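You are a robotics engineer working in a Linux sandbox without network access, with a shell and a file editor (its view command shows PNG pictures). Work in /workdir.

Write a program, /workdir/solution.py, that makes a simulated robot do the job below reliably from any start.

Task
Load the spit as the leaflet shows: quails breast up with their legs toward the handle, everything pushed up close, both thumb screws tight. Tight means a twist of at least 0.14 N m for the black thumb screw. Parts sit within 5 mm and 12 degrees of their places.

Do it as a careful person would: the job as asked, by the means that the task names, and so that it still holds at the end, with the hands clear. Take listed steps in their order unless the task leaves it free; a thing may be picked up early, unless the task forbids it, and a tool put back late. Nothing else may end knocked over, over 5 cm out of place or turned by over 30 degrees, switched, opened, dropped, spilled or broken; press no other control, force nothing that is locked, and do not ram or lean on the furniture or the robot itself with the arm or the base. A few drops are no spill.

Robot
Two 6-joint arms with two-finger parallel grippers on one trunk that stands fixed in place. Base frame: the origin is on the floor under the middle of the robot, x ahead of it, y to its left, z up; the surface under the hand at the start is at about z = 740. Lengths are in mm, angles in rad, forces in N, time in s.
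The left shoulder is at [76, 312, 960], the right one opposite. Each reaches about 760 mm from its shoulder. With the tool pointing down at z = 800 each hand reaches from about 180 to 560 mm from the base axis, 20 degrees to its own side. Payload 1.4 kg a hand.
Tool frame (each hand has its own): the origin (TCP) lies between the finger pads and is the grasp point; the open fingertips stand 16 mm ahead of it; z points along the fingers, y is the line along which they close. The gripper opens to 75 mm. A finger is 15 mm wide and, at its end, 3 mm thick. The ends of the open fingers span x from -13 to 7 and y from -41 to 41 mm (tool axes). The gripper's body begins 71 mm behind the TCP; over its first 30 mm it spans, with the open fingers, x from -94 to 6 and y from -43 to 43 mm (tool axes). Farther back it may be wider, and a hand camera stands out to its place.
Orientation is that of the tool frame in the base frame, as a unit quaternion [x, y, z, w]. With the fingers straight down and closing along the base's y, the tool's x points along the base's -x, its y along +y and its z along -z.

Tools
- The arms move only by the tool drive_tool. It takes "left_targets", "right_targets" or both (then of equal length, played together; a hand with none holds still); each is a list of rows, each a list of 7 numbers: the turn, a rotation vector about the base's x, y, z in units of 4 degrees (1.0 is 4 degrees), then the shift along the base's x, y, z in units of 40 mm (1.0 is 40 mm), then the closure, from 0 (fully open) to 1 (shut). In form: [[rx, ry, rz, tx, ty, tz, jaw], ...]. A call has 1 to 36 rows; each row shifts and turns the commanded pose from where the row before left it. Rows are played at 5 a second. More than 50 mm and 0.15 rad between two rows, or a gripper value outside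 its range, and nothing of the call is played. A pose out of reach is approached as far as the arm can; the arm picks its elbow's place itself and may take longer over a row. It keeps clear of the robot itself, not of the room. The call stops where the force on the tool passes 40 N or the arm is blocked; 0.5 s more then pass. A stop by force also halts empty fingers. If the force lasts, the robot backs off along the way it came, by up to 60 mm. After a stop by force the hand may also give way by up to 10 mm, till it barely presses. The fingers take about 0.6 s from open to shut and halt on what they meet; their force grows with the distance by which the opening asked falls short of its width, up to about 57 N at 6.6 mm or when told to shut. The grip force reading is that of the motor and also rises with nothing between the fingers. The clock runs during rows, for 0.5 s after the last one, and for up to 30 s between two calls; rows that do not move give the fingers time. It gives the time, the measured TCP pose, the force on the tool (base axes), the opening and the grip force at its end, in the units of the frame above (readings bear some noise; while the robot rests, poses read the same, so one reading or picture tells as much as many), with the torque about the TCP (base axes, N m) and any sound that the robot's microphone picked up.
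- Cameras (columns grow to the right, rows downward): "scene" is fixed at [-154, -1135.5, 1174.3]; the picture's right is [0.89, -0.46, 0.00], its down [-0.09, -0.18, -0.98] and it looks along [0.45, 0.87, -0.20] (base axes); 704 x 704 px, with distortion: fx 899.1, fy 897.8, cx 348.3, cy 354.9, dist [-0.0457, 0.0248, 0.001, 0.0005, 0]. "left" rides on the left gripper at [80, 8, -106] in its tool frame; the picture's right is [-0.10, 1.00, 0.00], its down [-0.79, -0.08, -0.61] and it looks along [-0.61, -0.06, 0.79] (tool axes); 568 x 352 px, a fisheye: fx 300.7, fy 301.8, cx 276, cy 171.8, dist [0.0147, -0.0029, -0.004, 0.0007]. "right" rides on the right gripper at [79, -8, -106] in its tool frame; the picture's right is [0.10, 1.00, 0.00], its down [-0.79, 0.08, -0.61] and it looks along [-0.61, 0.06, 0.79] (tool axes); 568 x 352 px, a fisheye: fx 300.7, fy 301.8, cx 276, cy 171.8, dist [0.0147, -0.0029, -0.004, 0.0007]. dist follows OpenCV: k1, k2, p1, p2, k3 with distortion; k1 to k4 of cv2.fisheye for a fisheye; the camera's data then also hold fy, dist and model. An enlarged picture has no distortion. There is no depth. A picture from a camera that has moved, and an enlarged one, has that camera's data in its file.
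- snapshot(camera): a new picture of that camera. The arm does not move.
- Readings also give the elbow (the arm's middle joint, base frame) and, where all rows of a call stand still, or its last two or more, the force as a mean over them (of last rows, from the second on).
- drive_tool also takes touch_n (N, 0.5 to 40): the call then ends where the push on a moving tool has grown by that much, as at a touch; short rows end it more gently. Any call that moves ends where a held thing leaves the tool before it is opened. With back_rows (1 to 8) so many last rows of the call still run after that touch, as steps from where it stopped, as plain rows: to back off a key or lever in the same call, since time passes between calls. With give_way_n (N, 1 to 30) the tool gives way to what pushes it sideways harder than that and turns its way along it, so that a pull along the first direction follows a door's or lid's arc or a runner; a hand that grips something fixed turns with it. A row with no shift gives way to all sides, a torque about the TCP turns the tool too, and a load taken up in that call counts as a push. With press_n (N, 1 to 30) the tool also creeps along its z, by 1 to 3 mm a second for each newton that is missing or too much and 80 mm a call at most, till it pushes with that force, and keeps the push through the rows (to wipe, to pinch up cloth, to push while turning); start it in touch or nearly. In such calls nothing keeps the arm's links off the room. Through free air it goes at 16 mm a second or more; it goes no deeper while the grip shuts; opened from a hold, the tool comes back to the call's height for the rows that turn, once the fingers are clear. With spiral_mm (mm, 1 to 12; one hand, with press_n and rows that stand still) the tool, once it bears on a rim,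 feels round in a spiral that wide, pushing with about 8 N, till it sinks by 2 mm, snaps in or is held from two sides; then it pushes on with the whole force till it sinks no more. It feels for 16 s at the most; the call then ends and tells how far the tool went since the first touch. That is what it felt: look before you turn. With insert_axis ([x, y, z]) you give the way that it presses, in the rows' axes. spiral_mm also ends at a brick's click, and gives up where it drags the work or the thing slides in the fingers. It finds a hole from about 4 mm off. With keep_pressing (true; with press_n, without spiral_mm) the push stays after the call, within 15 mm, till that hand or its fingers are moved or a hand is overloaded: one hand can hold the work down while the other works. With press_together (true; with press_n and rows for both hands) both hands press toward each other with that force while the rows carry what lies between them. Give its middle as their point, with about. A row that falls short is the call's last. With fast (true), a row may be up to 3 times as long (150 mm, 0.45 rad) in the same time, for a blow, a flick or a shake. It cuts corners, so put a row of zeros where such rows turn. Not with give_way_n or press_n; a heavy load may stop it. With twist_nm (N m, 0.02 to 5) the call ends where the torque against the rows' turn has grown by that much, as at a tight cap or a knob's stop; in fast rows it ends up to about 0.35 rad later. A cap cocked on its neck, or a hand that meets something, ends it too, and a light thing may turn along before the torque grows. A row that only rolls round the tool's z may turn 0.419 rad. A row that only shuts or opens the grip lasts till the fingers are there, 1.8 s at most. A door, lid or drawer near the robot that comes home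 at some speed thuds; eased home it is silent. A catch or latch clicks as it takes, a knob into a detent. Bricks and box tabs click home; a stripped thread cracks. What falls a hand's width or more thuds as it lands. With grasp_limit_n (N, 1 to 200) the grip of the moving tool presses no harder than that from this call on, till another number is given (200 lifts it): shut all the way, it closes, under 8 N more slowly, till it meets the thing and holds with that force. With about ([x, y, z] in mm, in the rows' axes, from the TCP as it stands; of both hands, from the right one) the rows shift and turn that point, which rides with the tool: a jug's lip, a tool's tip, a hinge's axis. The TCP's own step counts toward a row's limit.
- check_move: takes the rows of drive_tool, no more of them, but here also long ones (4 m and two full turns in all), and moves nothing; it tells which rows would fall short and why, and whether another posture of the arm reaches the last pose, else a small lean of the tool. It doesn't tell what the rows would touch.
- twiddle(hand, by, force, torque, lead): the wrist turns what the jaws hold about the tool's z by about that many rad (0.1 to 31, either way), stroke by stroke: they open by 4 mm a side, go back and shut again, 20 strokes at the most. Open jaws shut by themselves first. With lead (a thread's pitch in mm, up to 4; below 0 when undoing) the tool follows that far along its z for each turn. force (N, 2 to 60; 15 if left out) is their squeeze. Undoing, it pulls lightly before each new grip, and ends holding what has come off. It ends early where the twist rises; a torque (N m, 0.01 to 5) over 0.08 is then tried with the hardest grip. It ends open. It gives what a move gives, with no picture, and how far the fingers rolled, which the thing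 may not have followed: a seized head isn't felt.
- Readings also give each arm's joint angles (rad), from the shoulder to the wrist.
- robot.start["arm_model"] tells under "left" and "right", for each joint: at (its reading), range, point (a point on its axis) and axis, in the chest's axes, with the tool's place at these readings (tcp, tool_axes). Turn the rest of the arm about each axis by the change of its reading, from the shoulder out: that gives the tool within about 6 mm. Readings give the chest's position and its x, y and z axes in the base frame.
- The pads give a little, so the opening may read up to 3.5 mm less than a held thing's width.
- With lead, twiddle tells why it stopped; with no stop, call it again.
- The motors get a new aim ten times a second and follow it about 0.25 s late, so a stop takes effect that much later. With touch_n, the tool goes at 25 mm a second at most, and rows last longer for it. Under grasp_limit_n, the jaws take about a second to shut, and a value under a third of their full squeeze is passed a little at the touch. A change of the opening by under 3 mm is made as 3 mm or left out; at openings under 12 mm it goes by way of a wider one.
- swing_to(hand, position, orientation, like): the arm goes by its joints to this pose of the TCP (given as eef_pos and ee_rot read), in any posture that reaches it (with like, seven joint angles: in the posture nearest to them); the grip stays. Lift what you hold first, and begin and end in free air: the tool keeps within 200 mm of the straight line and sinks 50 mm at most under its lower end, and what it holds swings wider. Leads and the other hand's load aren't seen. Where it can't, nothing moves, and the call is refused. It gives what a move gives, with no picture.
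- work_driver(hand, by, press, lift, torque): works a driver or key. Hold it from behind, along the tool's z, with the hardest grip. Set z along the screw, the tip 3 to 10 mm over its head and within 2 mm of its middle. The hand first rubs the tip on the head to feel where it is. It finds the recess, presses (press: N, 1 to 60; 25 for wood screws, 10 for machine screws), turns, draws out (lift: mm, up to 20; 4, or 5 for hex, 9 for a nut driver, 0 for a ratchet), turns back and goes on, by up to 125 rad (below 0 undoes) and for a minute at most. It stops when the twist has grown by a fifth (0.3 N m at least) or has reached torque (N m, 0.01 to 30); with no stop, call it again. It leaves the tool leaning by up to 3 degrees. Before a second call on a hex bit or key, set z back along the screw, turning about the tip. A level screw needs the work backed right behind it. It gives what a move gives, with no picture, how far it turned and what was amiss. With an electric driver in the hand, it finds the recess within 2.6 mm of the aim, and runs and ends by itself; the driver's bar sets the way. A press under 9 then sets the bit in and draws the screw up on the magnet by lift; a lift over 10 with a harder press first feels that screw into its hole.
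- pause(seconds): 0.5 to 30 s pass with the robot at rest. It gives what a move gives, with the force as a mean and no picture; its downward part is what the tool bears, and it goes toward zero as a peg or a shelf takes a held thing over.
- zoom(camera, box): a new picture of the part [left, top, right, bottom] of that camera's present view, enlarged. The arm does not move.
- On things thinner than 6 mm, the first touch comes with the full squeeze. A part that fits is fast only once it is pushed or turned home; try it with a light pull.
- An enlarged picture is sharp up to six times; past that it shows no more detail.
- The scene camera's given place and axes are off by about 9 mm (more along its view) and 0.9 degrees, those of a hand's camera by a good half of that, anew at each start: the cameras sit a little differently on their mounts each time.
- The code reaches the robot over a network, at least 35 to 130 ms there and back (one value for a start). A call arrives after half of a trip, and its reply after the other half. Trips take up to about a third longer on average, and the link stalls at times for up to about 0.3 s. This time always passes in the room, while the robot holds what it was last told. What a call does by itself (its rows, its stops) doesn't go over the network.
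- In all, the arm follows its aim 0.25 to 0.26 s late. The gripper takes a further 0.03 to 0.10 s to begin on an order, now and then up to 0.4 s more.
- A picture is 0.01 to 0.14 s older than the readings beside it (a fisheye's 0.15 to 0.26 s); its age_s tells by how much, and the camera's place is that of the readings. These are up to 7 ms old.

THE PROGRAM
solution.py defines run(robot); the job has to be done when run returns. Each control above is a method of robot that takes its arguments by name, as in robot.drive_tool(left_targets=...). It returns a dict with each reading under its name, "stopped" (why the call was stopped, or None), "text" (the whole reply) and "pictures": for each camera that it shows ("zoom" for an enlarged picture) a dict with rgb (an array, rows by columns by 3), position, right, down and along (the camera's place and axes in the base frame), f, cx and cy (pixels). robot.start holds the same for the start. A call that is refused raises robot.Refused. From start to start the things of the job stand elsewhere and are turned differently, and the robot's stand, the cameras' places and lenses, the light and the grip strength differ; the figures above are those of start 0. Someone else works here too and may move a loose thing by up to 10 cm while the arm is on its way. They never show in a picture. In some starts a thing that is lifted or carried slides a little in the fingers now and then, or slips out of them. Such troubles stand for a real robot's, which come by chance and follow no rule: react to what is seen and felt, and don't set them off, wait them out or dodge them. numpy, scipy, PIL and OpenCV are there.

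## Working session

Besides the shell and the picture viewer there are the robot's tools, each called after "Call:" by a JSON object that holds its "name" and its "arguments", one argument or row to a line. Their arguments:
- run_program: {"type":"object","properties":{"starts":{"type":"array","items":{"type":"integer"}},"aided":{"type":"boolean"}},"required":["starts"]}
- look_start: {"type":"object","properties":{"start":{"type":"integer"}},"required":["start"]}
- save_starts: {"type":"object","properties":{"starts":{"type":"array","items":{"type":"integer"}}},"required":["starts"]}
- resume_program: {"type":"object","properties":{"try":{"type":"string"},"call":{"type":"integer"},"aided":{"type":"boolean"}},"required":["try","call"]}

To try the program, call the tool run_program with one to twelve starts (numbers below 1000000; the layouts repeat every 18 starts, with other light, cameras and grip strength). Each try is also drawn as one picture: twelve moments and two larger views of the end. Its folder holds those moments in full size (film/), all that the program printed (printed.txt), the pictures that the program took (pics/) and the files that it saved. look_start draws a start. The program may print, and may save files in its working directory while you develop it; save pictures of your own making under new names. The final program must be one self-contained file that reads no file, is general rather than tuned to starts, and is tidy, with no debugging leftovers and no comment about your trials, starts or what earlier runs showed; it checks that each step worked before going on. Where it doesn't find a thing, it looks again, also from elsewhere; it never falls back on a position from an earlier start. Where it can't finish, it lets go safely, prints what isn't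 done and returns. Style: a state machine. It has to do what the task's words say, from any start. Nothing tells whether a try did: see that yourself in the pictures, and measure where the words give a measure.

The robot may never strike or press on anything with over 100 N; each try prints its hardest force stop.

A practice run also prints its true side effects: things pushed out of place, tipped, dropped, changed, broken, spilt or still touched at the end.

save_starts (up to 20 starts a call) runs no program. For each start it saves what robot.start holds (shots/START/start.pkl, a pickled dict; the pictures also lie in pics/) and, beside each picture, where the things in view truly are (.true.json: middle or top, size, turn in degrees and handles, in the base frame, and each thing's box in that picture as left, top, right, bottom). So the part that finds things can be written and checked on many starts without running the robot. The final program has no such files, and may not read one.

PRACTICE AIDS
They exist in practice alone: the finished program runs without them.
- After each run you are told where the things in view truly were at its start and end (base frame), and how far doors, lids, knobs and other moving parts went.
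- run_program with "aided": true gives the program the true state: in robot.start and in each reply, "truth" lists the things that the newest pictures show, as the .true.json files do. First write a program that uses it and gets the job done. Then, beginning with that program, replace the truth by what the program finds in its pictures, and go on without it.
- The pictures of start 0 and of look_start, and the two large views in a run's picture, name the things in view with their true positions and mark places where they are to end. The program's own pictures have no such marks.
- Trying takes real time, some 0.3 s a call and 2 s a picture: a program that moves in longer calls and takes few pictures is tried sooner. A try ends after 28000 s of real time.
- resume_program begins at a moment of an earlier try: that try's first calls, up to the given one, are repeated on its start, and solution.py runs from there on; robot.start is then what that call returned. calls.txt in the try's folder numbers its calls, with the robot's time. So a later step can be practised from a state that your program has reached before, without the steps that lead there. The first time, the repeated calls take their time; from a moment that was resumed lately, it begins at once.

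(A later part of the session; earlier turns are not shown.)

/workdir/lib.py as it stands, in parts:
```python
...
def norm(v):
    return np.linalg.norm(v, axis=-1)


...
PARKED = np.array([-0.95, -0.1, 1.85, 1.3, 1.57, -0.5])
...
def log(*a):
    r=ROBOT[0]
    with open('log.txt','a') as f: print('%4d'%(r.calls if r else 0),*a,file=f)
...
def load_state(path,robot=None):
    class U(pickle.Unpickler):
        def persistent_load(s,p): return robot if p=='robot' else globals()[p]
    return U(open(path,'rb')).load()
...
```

View /workdir/v/a.png

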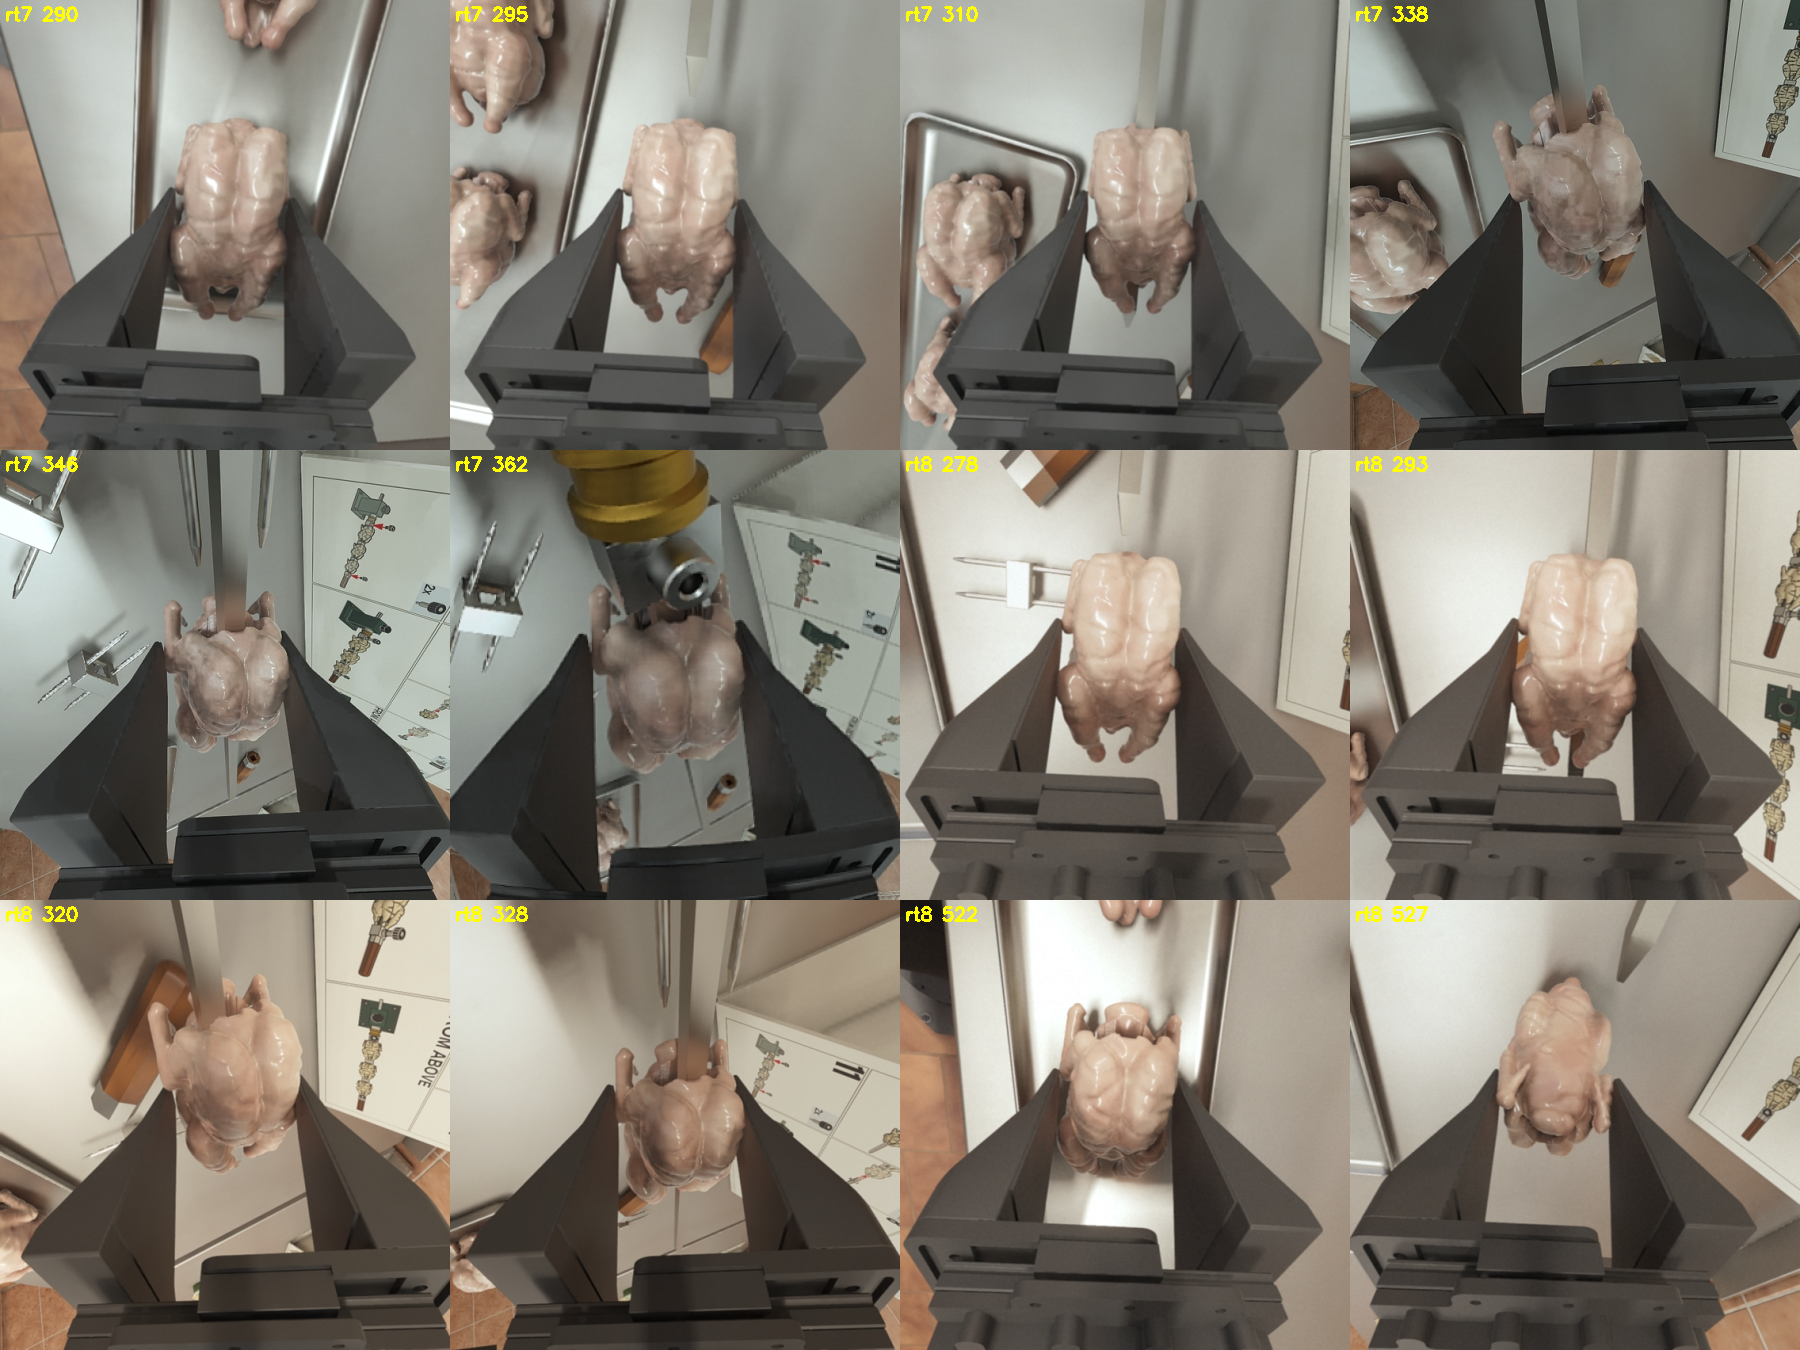

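```bash
cd /workdir && cat >> dev.py <<'E'
def jobs(run):
    out={}
    for l in open(f'/workdir/runs/{run}/log.txt'):
        if ' CHECK ' in l:
            w=l.split(); c=int(w[w.index('call')+1]); t=float(w[-1])
            for f in glob.glob('/workdir/state/%.1f_*.pkl'%t):
                k,(j,s)=load_state(f)
                if k==c: out[c]=(j,s)
    return out
E
cat > t11.py <<'E'
from dev import *
np.set_printoptions(formatter={'float_kind':lambda x:'%5.0f'%x})
for run in sys.argv[1:]:
  print(run)
  for c,(j,s) in jobs(run).items():
    if c<480:
      for a in j.arms:
        if norm(a.q-PARKED)>.2: print(c,s[:6].ljust(6),a.name[0],'q',a.motors*100,'fr',(a.lag[0]-a.lag[1])*500,'bias',a.lag.mean(0)*1e3,'lead',(a.aim-a.motors)*1e3)
E
python3 t11.py 044_start7 044_start8 044_start6; grep -v "fit_at_spot\|CHECK\|best_mount\|identify 7" runs/044_start6/log.txt | cut -c1-180 | awk '$1>200' | head -70
```

```text
044_start7
110 fetch  r q [   44    98    76   115   172    43] fr [    9    34    14    15    16    13] bias [   -2    -6     3    -8     1     4] lead [  -11   -39   -12     7   -13    16]
134 mount  r q [  107   105    98   100   183   102] fr [    9    34    16    18    11    10] bias [    3    -9    -7     3     1     3] lead [   11   -45   -24    21    12    12]
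149 advanc r q [   49    89   109    79   179    48] fr [    9    34    18    23    14    12] bias [    1    -9   -12    -3     2     3] lead [   10    11   -25    37   -15    13]
153 push   r q [   60   106    67   108   182    59] fr [    7    34    11    17    13     9] bias [    2    -9     7     2     2     2] lead [    9   -47    18    19    15    11]
170 inspec l q [   12    32   226   -35   190     6] fr [    7    30    15    33    16    15] bias [    0    -7     9    -8    -1    -1] lead [    7   -37    24    25    15    15]
178 fetch  l q [   19    93    89   137   191  -144] fr [    7    30    17    31    15    18] bias [    0    -8     6    -9    -0    -4] lead [   -6    22   -11    20   -14   -21]
199 mount  l q [  -47    65   192    50    70  -150] fr [    6    31    15    18    13    14] bias [    2   -12     3    -3     3    -2] lead [    5   -47   -12    14   -10    12]
236 advanc l q [   84    92   126    20   227    55] fr [    7    34    20    25    15    16] bias [    1    -9     1   -16     7     4] lead [   -3   -56    21   -34    20   -18]
248 push   l q [    7    26   238   -48   167    -0] fr [    6    29    19    29    13    14] bias [    3   -10     1     8     3    -3] lead [    9   -39    20    37    16    11]
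263 inspec l q [   16    48   175    38   188     9] fr [    7    27    14    28    16    15] bias [    1   -11     8     0     2     4] lead [    8   -38    22    28    18    19]
271 fetch  l q [   22    95    84   140   191  -142] fr [    7    33    20    27    17    17] bias [    3    -6     1    -1     1     2] lead [   -4    27   -19    26   -16   -12]
291 mount  r q [  -36    52   209    61   130   138] fr [   10    27    20    26    15    14] bias [   -1    -9    -6     4    -0    -0] lead [    9   -36   -27    30    -5    10]
306 advanc r q [   30   101    97   106   130   190] fr [   10    33    14    19    18    11] bias [   -0   -10   -14    10   -12    -3] lead [    8    30   -26    15    -1    13]
320 inspec r q [   34   100    91   113   131   202] fr [   10    30    16    20    15    14] bias [   -1   -13    -2    -1    -0    -1] lead [  -11   -45   -18    19   -14   -15]
328 change r q [   30    95    86   122   131   194] fr [    9    39    23    25    14    15] bias [    1    -4   -13     8     2    -0] lead [   -8    36   -36    31   -12    13]
339 advanc l q [   70    95   108    58   163   -98] fr [   10    27    22    21     9    11] bias [   -1     1     0     2     7     2] lead [    8    28   -21    22    16    13]
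368 inspec l q [    6    45   186    39   131  -159] fr [    7    34    22    22    14    15] bias [    2    -6     1     2     2    -2] lead [   -5   -40    23    24   -11   -17]
376 recove l q [  -14    95    84   139   133   141] fr [    7    29    13    16    19    16] bias [    2   -11    10    -4    -1    -1] lead [   -5    18    -4    12   -20    13]
479 search l q [   70    65   186    54   221  -178] fr [    7    32    24    26    19    13] bias [    6    -3    -4     2     6     5] lead [   13    29   -28    29    23    -7]
044_start8
100 clear  l q [   31    94   105   128   216  -166] fr [    7    25    25    24    20    20] bias [    0     2    -4     1    -0    -0] lead [    7    26    21   -24    17   -19]
126 fetch  l q [   87    92   124    44   177    84] fr [    7    34    17    25    14    13] bias [    0    -9     2    -5     1    -0] lead [    8   -43    19    20    16    13]
148 mount  r q [  103   131    64    57   202    50] fr [    9    32    17    28    16    11] bias [    1   -11    -3    -5     1    -0] lead [   -8   -48   -20    23    17   -11]
161 advanc r q [   57    64   168    14   199    43] fr [    9    31    21    26    15    14] bias [   -2   -12    -1   -15     4    -1] lead [   10    17   -20     8    25    15]
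167 push   r q [   87   109    77    75   215    71] fr [    8    31     3    23    16    11] bias [   -0   -11     3    -9     0    -1] lead [    8   -42     5    13    16    10]
186 inspec l q [    9    44   182    31   184     8] fr [    7    31    22    19    13    14] bias [   -1    -3    -3    -2    -1     1] lead [    6   -34    19    17    12    15]
194 fetch  l q [   18    86   101   125   189  -145] fr [    8    33    22    22    15    16] bias [   -2    -1    -3     2    -0    -1] lead [   -8    29   -21    20   -13   -13]
212 mount  r q [  109    87   142    34   151   -13] fr [   10    36    19    26    15    17] bias [   -7    -7   -11    -7    -2    -6] lead [    3   -46   -31    19    12    11]
222 advanc r q [   52    76   136    53   184    43] fr [   10    29    12    25    20    18] bias [   -2   -14    -3   -13     2    -5] lead [   11    15   -14     5   -19    13]
227 push   r q [   71   107    70    96   192    63] fr [   14    36    27    21    18    18] bias [   -3    -7     9   -11     0    -4] lead [   11   -56    36    11    18    14]
245 inspec l q [   16    37   199     8   189    12] fr [    9    27     9    21    14    15] bias [   -3    -7     9    -3    -2    -6] lead [    6   -33    18    19    12     9]
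253 fetch  l q [   20    88   100   126   189  -141] fr [    8    33    21    29    15    14] bias [   -2    -0    -3    -5    -2    -5] lead [  -11    33   -24    23   -15   -15]
274 mount  r q [  -22    52   207    65   130   118] fr [    8    26    12    22    17    15] bias [   -1   -10    -2    -1     1    -5] lead [    7   -37   -15    21   -15    10]
288 advanc r q [   30    99   106    99   127   188] fr [    9    29    16    27    26    17] bias [    0   -14    11    -8    -8    -3] lead [   10    19   -22    12   -32    11]
302 inspec r q [   35   106    82   114   128   191] fr [    9    29     8    20    17    13] bias [   -0   -14     2    -3     2    -1] lead [   -9   -44    -5    17   -15   -14]
309 change r q [   32    99    79   123   130   193] fr [    8    29    20    18    18    17] bias [    0   -14    20   -17    -2    -2] lead [   -8   -44    42     1   -20    13]
321 advanc l q [   69    89   118    48   161   -95] fr [    4    26    21    20    13    13] bias [   -7     6    -3    10    -5    -1] lead [   -9    31   -24    28     7     8]
348 inspec l q [    6    46   184    38   131  -133] fr [    3    32    17    20    12    16] bias [   -7     0    -8    10    -5    -4] lead [  -10   -32     9    30   -17   -20]
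356 recove l q [  -16    88    98   127   130   140] fr [    6    27     9     9    13    21] bias [   -1    -5     0    -1    -5     1] lead [   -7    22    -7     9   -16    17]
363 inspec l q [  -13    86   103   124   130   143] fr [    7    35    21    24    16    20] bias [   -0    -4     1    -8    -5     0] lead [   -8    31   -20    13   -21    18]
370 change l q [  -13    86   103   124   129   144] fr [    8    35    21    21    14    17] bias [   -0     1   -11    -0    -2     1] lead [   -8    35   -33    20   -16    16]
380 advanc l q [   23    91   110   106   158  -135] fr [    6    36    20    20    16    13] bias [   -1     2   -20     7    -4    -2] lead [    4    37   -43    26   -14    10]
397 inspec l q [   19    88   104   116   157  -139] fr [    7    34    20    24    16    11] bias [   -2     4   -20    11    -4     1] lead [   -8   -30   -40    35     8   -10]
404 fetch  l q [  -14    87    99   127   130   143] fr [    7    33    17    16    17    12] bias [   -2     1    -7    -3    -4     2] lead [   -8    32   -20    13   -19    12]
427 mount  r q [   26    75   160    65   106  -127] fr [    6    34    17    25    13    15] bias [    0    -4    -4    -5    -1    -6] lead [    6   -38   -20    18    12     9]
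446 advanc r q [   51    74   140    49   184    44] fr [    9    27    12    23    16    15] bias [   -2   -15     9   -16    -3    -3] lead [    9    13   -10    16     8   -17]
451 change r q [   72   104    75    91   191    65] fr [    8    37    13    24    15    17] bias [    2    -6    13    -6     0    -5] lead [   10   -50    26    18    15    12]
462 advanc l q [   57    77   134    49   188    48] fr [    6    28    23    19    18    15] bias [   -6     6    -6     2    -5    -2] lead [  -11    32   -29   -16    10   -11]
479 push   l q [   28    45   176    33   173    27] fr [    8    34    23    20    18    15] bias [   -4     1    -6     3    -5    -2] lead [    4   -33    17    23    12    14]
044_start6
119 clear  r q [   46    87    96   135   160  -158] fr [    6    32    18    17    20    18] bias [   -2   -11     7     0     1    -1] lead [   -7   -44   -11    18   -14   -17]
148 fetch  r q [  -17    52   205    40   130   194] fr [    7    28    14    26    15    17] bias [   -0    -3    -1     1    -1     3] lead [   -7   -31    13    27   -16   -14]
197 mount  r q [   50    58   189    46   112  -105] fr [    7    30    23    23    14    17] bias [    3    -7    -7    -4     2     1] lead [    9   -37   -28    20   -12    18]
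207 advanc r q [   46    55   175    38   182    38] fr [    6    30    22    29    15    16] bias [    2    -7    -5   -10     3    -1] lead [   10   -36    15   -38    17    17]
213 push   r q [   83   104    77    99   198    74] fr [    6    33    21    22    16    15] bias [    2   -10     3    -5     2    -2] lead [    8   -45    24    18    17    13]
228 inspec l q [   21    40   193    39   185    24] fr [    7    27    16    24    12    12] bias [   -3    -4    -5     0    -4    -3] lead [    4   -31    11    24     9    10]
236 fetch  l q [   29    80   115   132   182  -123] fr [    7    31    19    27    13    15] bias [   -3    -1    -6     1    -4    -6] lead [  -11    28   -24    23   -14   -16]
284 mount  r q [   50    58   189    43   114  -101] fr [    6    33    16    17    14    14] bias [    3    -7    -1    -7    -3     1] lead [    8   -40   -17    10    11    14]
303 advanc r q [   46    56   170    44   186    39] fr [    7    26    20    22    17    15] bias [    1    -9    -5   -12     0     2] lead [   13   -36   -30    19    12     9]
309 push   r q [   82   104    74   103   198    72] fr [    6    34    16    25    16    13] bias [    3    -8    -3     1    -1     0] lead [    9   -42    12    26    15    13]
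325 inspec l q [   26    41   190    40   187    29] fr [   11    26     9    28    14    17] bias [   -3    -1    -5     4    -4    -1] lead [    8   -27     4    32    10    16]
333 fetch  l q [   32    82   113   133   182  -121] fr [    8    31    20    29    14    16] bias [   -1     4   -16     4    -0     0] lead [  -10    36   -36    31   -14   -14]
351 mount  r q [  -28    30   231    57   158   115] fr [    7    26    17    23    17    17] bias [    4   -10     3    -5     2    -3] lead [   10   -36   -14    17   -13    14]
362 advanc r q [   36    88   115   118   168   188] fr [    6    27    23    25    13    17] bias [    2    -9    -3    -3     0    -3] lead [   10    17   -18    11   -18    12]
377 recove r q [   44    96    90   137   168   196] fr [    7    29    17    21    17    18] bias [    3   -12     3    -7     2    -2] lead [   10   -41   -14    15    -1    16]
 201   check_hold bearing 0.81 [497.0 -176.2 821.2] y89.7 r[0.1 0.1 0.1] d[-0.0 -0.1 -0.2] TRUE [491, -177, 821] y-90 t1
 201   rod_error [0.2 -0.0 0.4]
 201   sight [467.7 1.7 0.4] x[-57.3 0.0 0.1] z[0.1 -0.2 57.3] roll -0
 205   slide right 26.9/28.0 r[-0.2 0.2 -0.2] d[-0.1 -0.0 -0.9] 23.7
 207   slide right 21.0/21.0 r[0.0 0.1 0.1] d[0.4 -0.0 -0.6] 23.7
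 207 STATE advance bearing
 210   slide right 207.5/208.0 r[0.6 0.1 -0.1] d[-0.1 0.0 1.5] 23.7
 210   let_go bearing [206.8 -0.2 1.5] x[-57.3 0.1 0.6] z[0.6 0.1 57.3]
 213 STATE push bearing
 213   best_reach left [18.7 -13.7 19.0] x[-0.0 -49.1 -29.5] z[-12.5 28.7 -48.0] from 215 to 3 goal 3 0.2s
 226   slide left 205.9/212.2 r[-0.5 0.4 -0.5] d[-1.0 -0.4 -2.4] 0.0
 228 STATE inspect bearing
 235   rod_error [2.0 -0.0 1.6]
 235   rod_error [0.7 -0.0 -0.0]
 235   measure_on_rod bearing 0.88 [497.4 279.8 819.5] y89.7 r[0.4 0.1 0.0] d[-2.3 0.1 -0.0] TRUE [490, 278, 819] y-90 t0
 235   on rod bearing [11.6 -0.1 -0.0] x[-57.3 -0.0 -0.1] z[-0.1 0.4 57.3] roll 0 TRUE [490, 278, 819] y-90 t0
 236 STATE fetch end fork
 242   observe end fork 0.74 [354.6 248.8 751.6] y171.8 r[1.1 0.1 -0.8] d[0.5 0.3 0.6] TRUE [330, 250, 756] y172 t0
 242   transfer left c0.9 [0.3 0.7 16.1] x[0.1 56.5 -9.6] z[-1.4 -9.6 -56.5] to [400.0 -60.0 751.0] x[57.3 0.0 0.0] z[0.0 0.0 57.3] 0.1s
 246   take end fork 0.72 [354.7 248.7 751.3] y171.5 r[0.2 0.1 -0.2] d[-0.2 0.1 -0.3] TRUE [330, 250, 756] y172 t0
 250   took left end fork 21.6 [0.3 0.7 16.1] x[0.1 56.5 -9.6] z[-1.4 -9.6 -56.5]
 258   slide left 6.7/9.0 r[-0.2 -0.1 -0.0] d[0.3 -1.3 0.0] 21.6
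 258   let_go end fork [353.2 -95.3 -68.8] x[-0.3 57.3 0.1] z[-0.1 -0.1 57.3]
 269   observe end fork 0.71 [401.7 -60.0 750.3] y-1.5 r[0.0 -0.1 -1.5] d[1.2 1.4 -0.7] TRUE [413, -61, 756] y-1 t0
 273   take end fork 0.86 [399.9 -58.5 750.5] y-1.2 r[0.3 -0.0 0.2] d[-1.8 1.5 0.2] TRUE [413, -61, 756] y-1 t0
 279   settle miss 2.2 r[-0.6 -0.3 -0.6] d[1.1 -0.6 1.1] take
 280   took right end fork 21.6 [0.0 -13.9 19.3] x[0.0 -49.1 -29.5] z[0.0 29.5 -49.1]
 283   check_hold end fork 0.75 [398.6 -59.7 770.9] y-1.0 r[0.4 1.1 0.2] d[1.2 0.5 -0.0] TRUE [410, -63, 776] y-1 t1
 284 STATE mount end fork
 288   check_hold end fork 0.67 [490.6 -174.9 816.1] y-89.4 r[0.2 0.3 0.4] d[0.0 -0.1 0.0] TRUE [483, -193, 822] y-90 t1
 288   rod_error [0.3 -0.0 0.7]
 288   sight [466.4 -4.8 -4.8] x[57.3 0.9 -0.8] z[0.8 0.5 57.3] roll -0
 297   slide right 27.3/28.0 r[-0.1 -0.2 -0.3] d[1.0 -1.3 -0.8] 21.6
 303   slide right 19.8/20.0 r[0.2 -0.3 -0.6] d[1.3 -1.5 -0.7] 21.3
 303 STATE advance end fork
 306   slide right 198.5/196.0 r[0.8 -0.2 0.5] d[-0.2 0.0 1.2] 21.3
 306   let_go end fork [217.5 -0.1 1.3] x[57.3 0.5 -0.8] z[0.8 -0.2 57.3]
 309 STATE push end fork
 309   best_reach left [17.7 -13.7 19.0] x[-0.0 -49.1 -29.5] z[-12.5 28.7 -48.0] from 226 to 26 goal 26 0.2s
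 323   slide left 194.8/200.0 r[-1.1 -0.1 -0.4] d[1.4 -1.0 -0.7] 0.0
 325 STATE inspect end fork
 332   rod_error [1.2 -0.0 0.9]
 332   rod_error [0.2 -0.0 -0.0]
 332   measure_on_rod end fork 0.74 [497.2 255.0 819.4] y-90.7 r[0.5 -0.1 -0.4] d[5.2 -0.2 -0.1] TRUE [490, 237, 824] y-90 t0
 332   measure_on_rod bearing 0.85 [497.5 278.4 819.5] y89.6 r[0.4 -0.1 -0.1] d[-1.4 -0.0 -0.0] TRUE [490, 278, 819] y-90 t0
 332   on rod bearing [13.1 0.0 -0.0] x[-57.3 0.1 0.1] z[0.1 0.4 57.3] roll 0 TRUE [490, 278, 819] y-90 t0
 332   on rod end fork [36.4 -0.2 -0.1] x[57.3 -0.4 0.1] z[-0.1 -0.5 57.3] roll 1 TRUE [490, 237, 824] y-90 t0
 333 STATE fetch quail
 341   observe quail 0.75 [317.3 -340.6 766.5] y-84.0 r[-0.2 -0.5 0.5] d[-0.7 -0.3 1.1] TRUE [313, -340, 771] y-84 t0
 344   take quail 0.64 [316.9 -338.9 766.4] y-84.2 r[0.2 -0.0 -0.2] d[-1.8 -0.3 -0.1] TRUE [313, -340, 771] y-84 t0
 347   took right quail 54.6 [-4.0 0.0 7.0] x[-57.3 0.0 0.0] z[0.0 0.0 -57.3]
 350   check_hold quail 0.57 [316.0 -339.7 787.0] y-84.3 r[0.3 0.4 -0.1] d[1.8 0.9 -0.1] TRUE [311, -340, 792] y-84 t1
 351 STATE mount quail
 355   check_hold quail 0.47 [492.9 -207.4 819.3] y-89.6 r[-0.7 0.8 0.5] d[-3.5 -1.6 -1.0] TRUE [488, -211, 824] y-90 t3
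 355   check_hold quail 0.55 [494.1 -211.1 818.5] y-90.9 r[0.2 27.9 -1.0] d[-0.5 -0.4 -3.9] TRUE [488, -211, 824] y-90 t3
 355   rod_error [0.0 -0.0 0.0]
 355   sight [502.6 -0.8 -1.8] x[57.1 -0.6 -5.0] z[5.0 -0.3 57.1] roll 0
 359   slide right 29.0/28.0 r[-0.0 0.0 0.1] d[-0.8 0.0 0.0] 54.6
 362   slide right 55.9/56.0 r[-0.2 -0.0 -0.1] d[0.5 -0.0 1.3] 54.6
 362 STATE advance quail
 364   slide right 40.9/40.0 r[0.2 -0.8 -0.1] d[4.2 -0.0 3.1] 54.6
 367   check_hold quail 0.55 [498.5 -82.3 817.9] y-90.4 r[0.1 0.2 -0.0] d[-0.6 -0.0 -0.5] TRUE [492, -83, 824] y-90 t1
 367   rod_error [0.0 -0.0 0.0]
 367   sight [373.8 2.9 -1.2] x[57.3 -0.1 -0.3] z[0.3 -0.7 57.3] roll 1
 370   let_go quail [374.5 1.4 -1.2] x[57.3 -0.2 -0.1] z[0.1 -0.4 57.3]
 371     before TRUE [492, -83, 824] y-90 t1 rod [497.6 291.5 819.5] [495.6 -83.0 820.1]
 376     after TRUE [492, -83, 824] y-90 t0
 377 STATE inspect quail
 377 TROUBLE Trouble no clear way for the right arm ['inspect', 'measure_on_rod', 'close_views', 'travel', 'route']
 377 STATE recover quail
```

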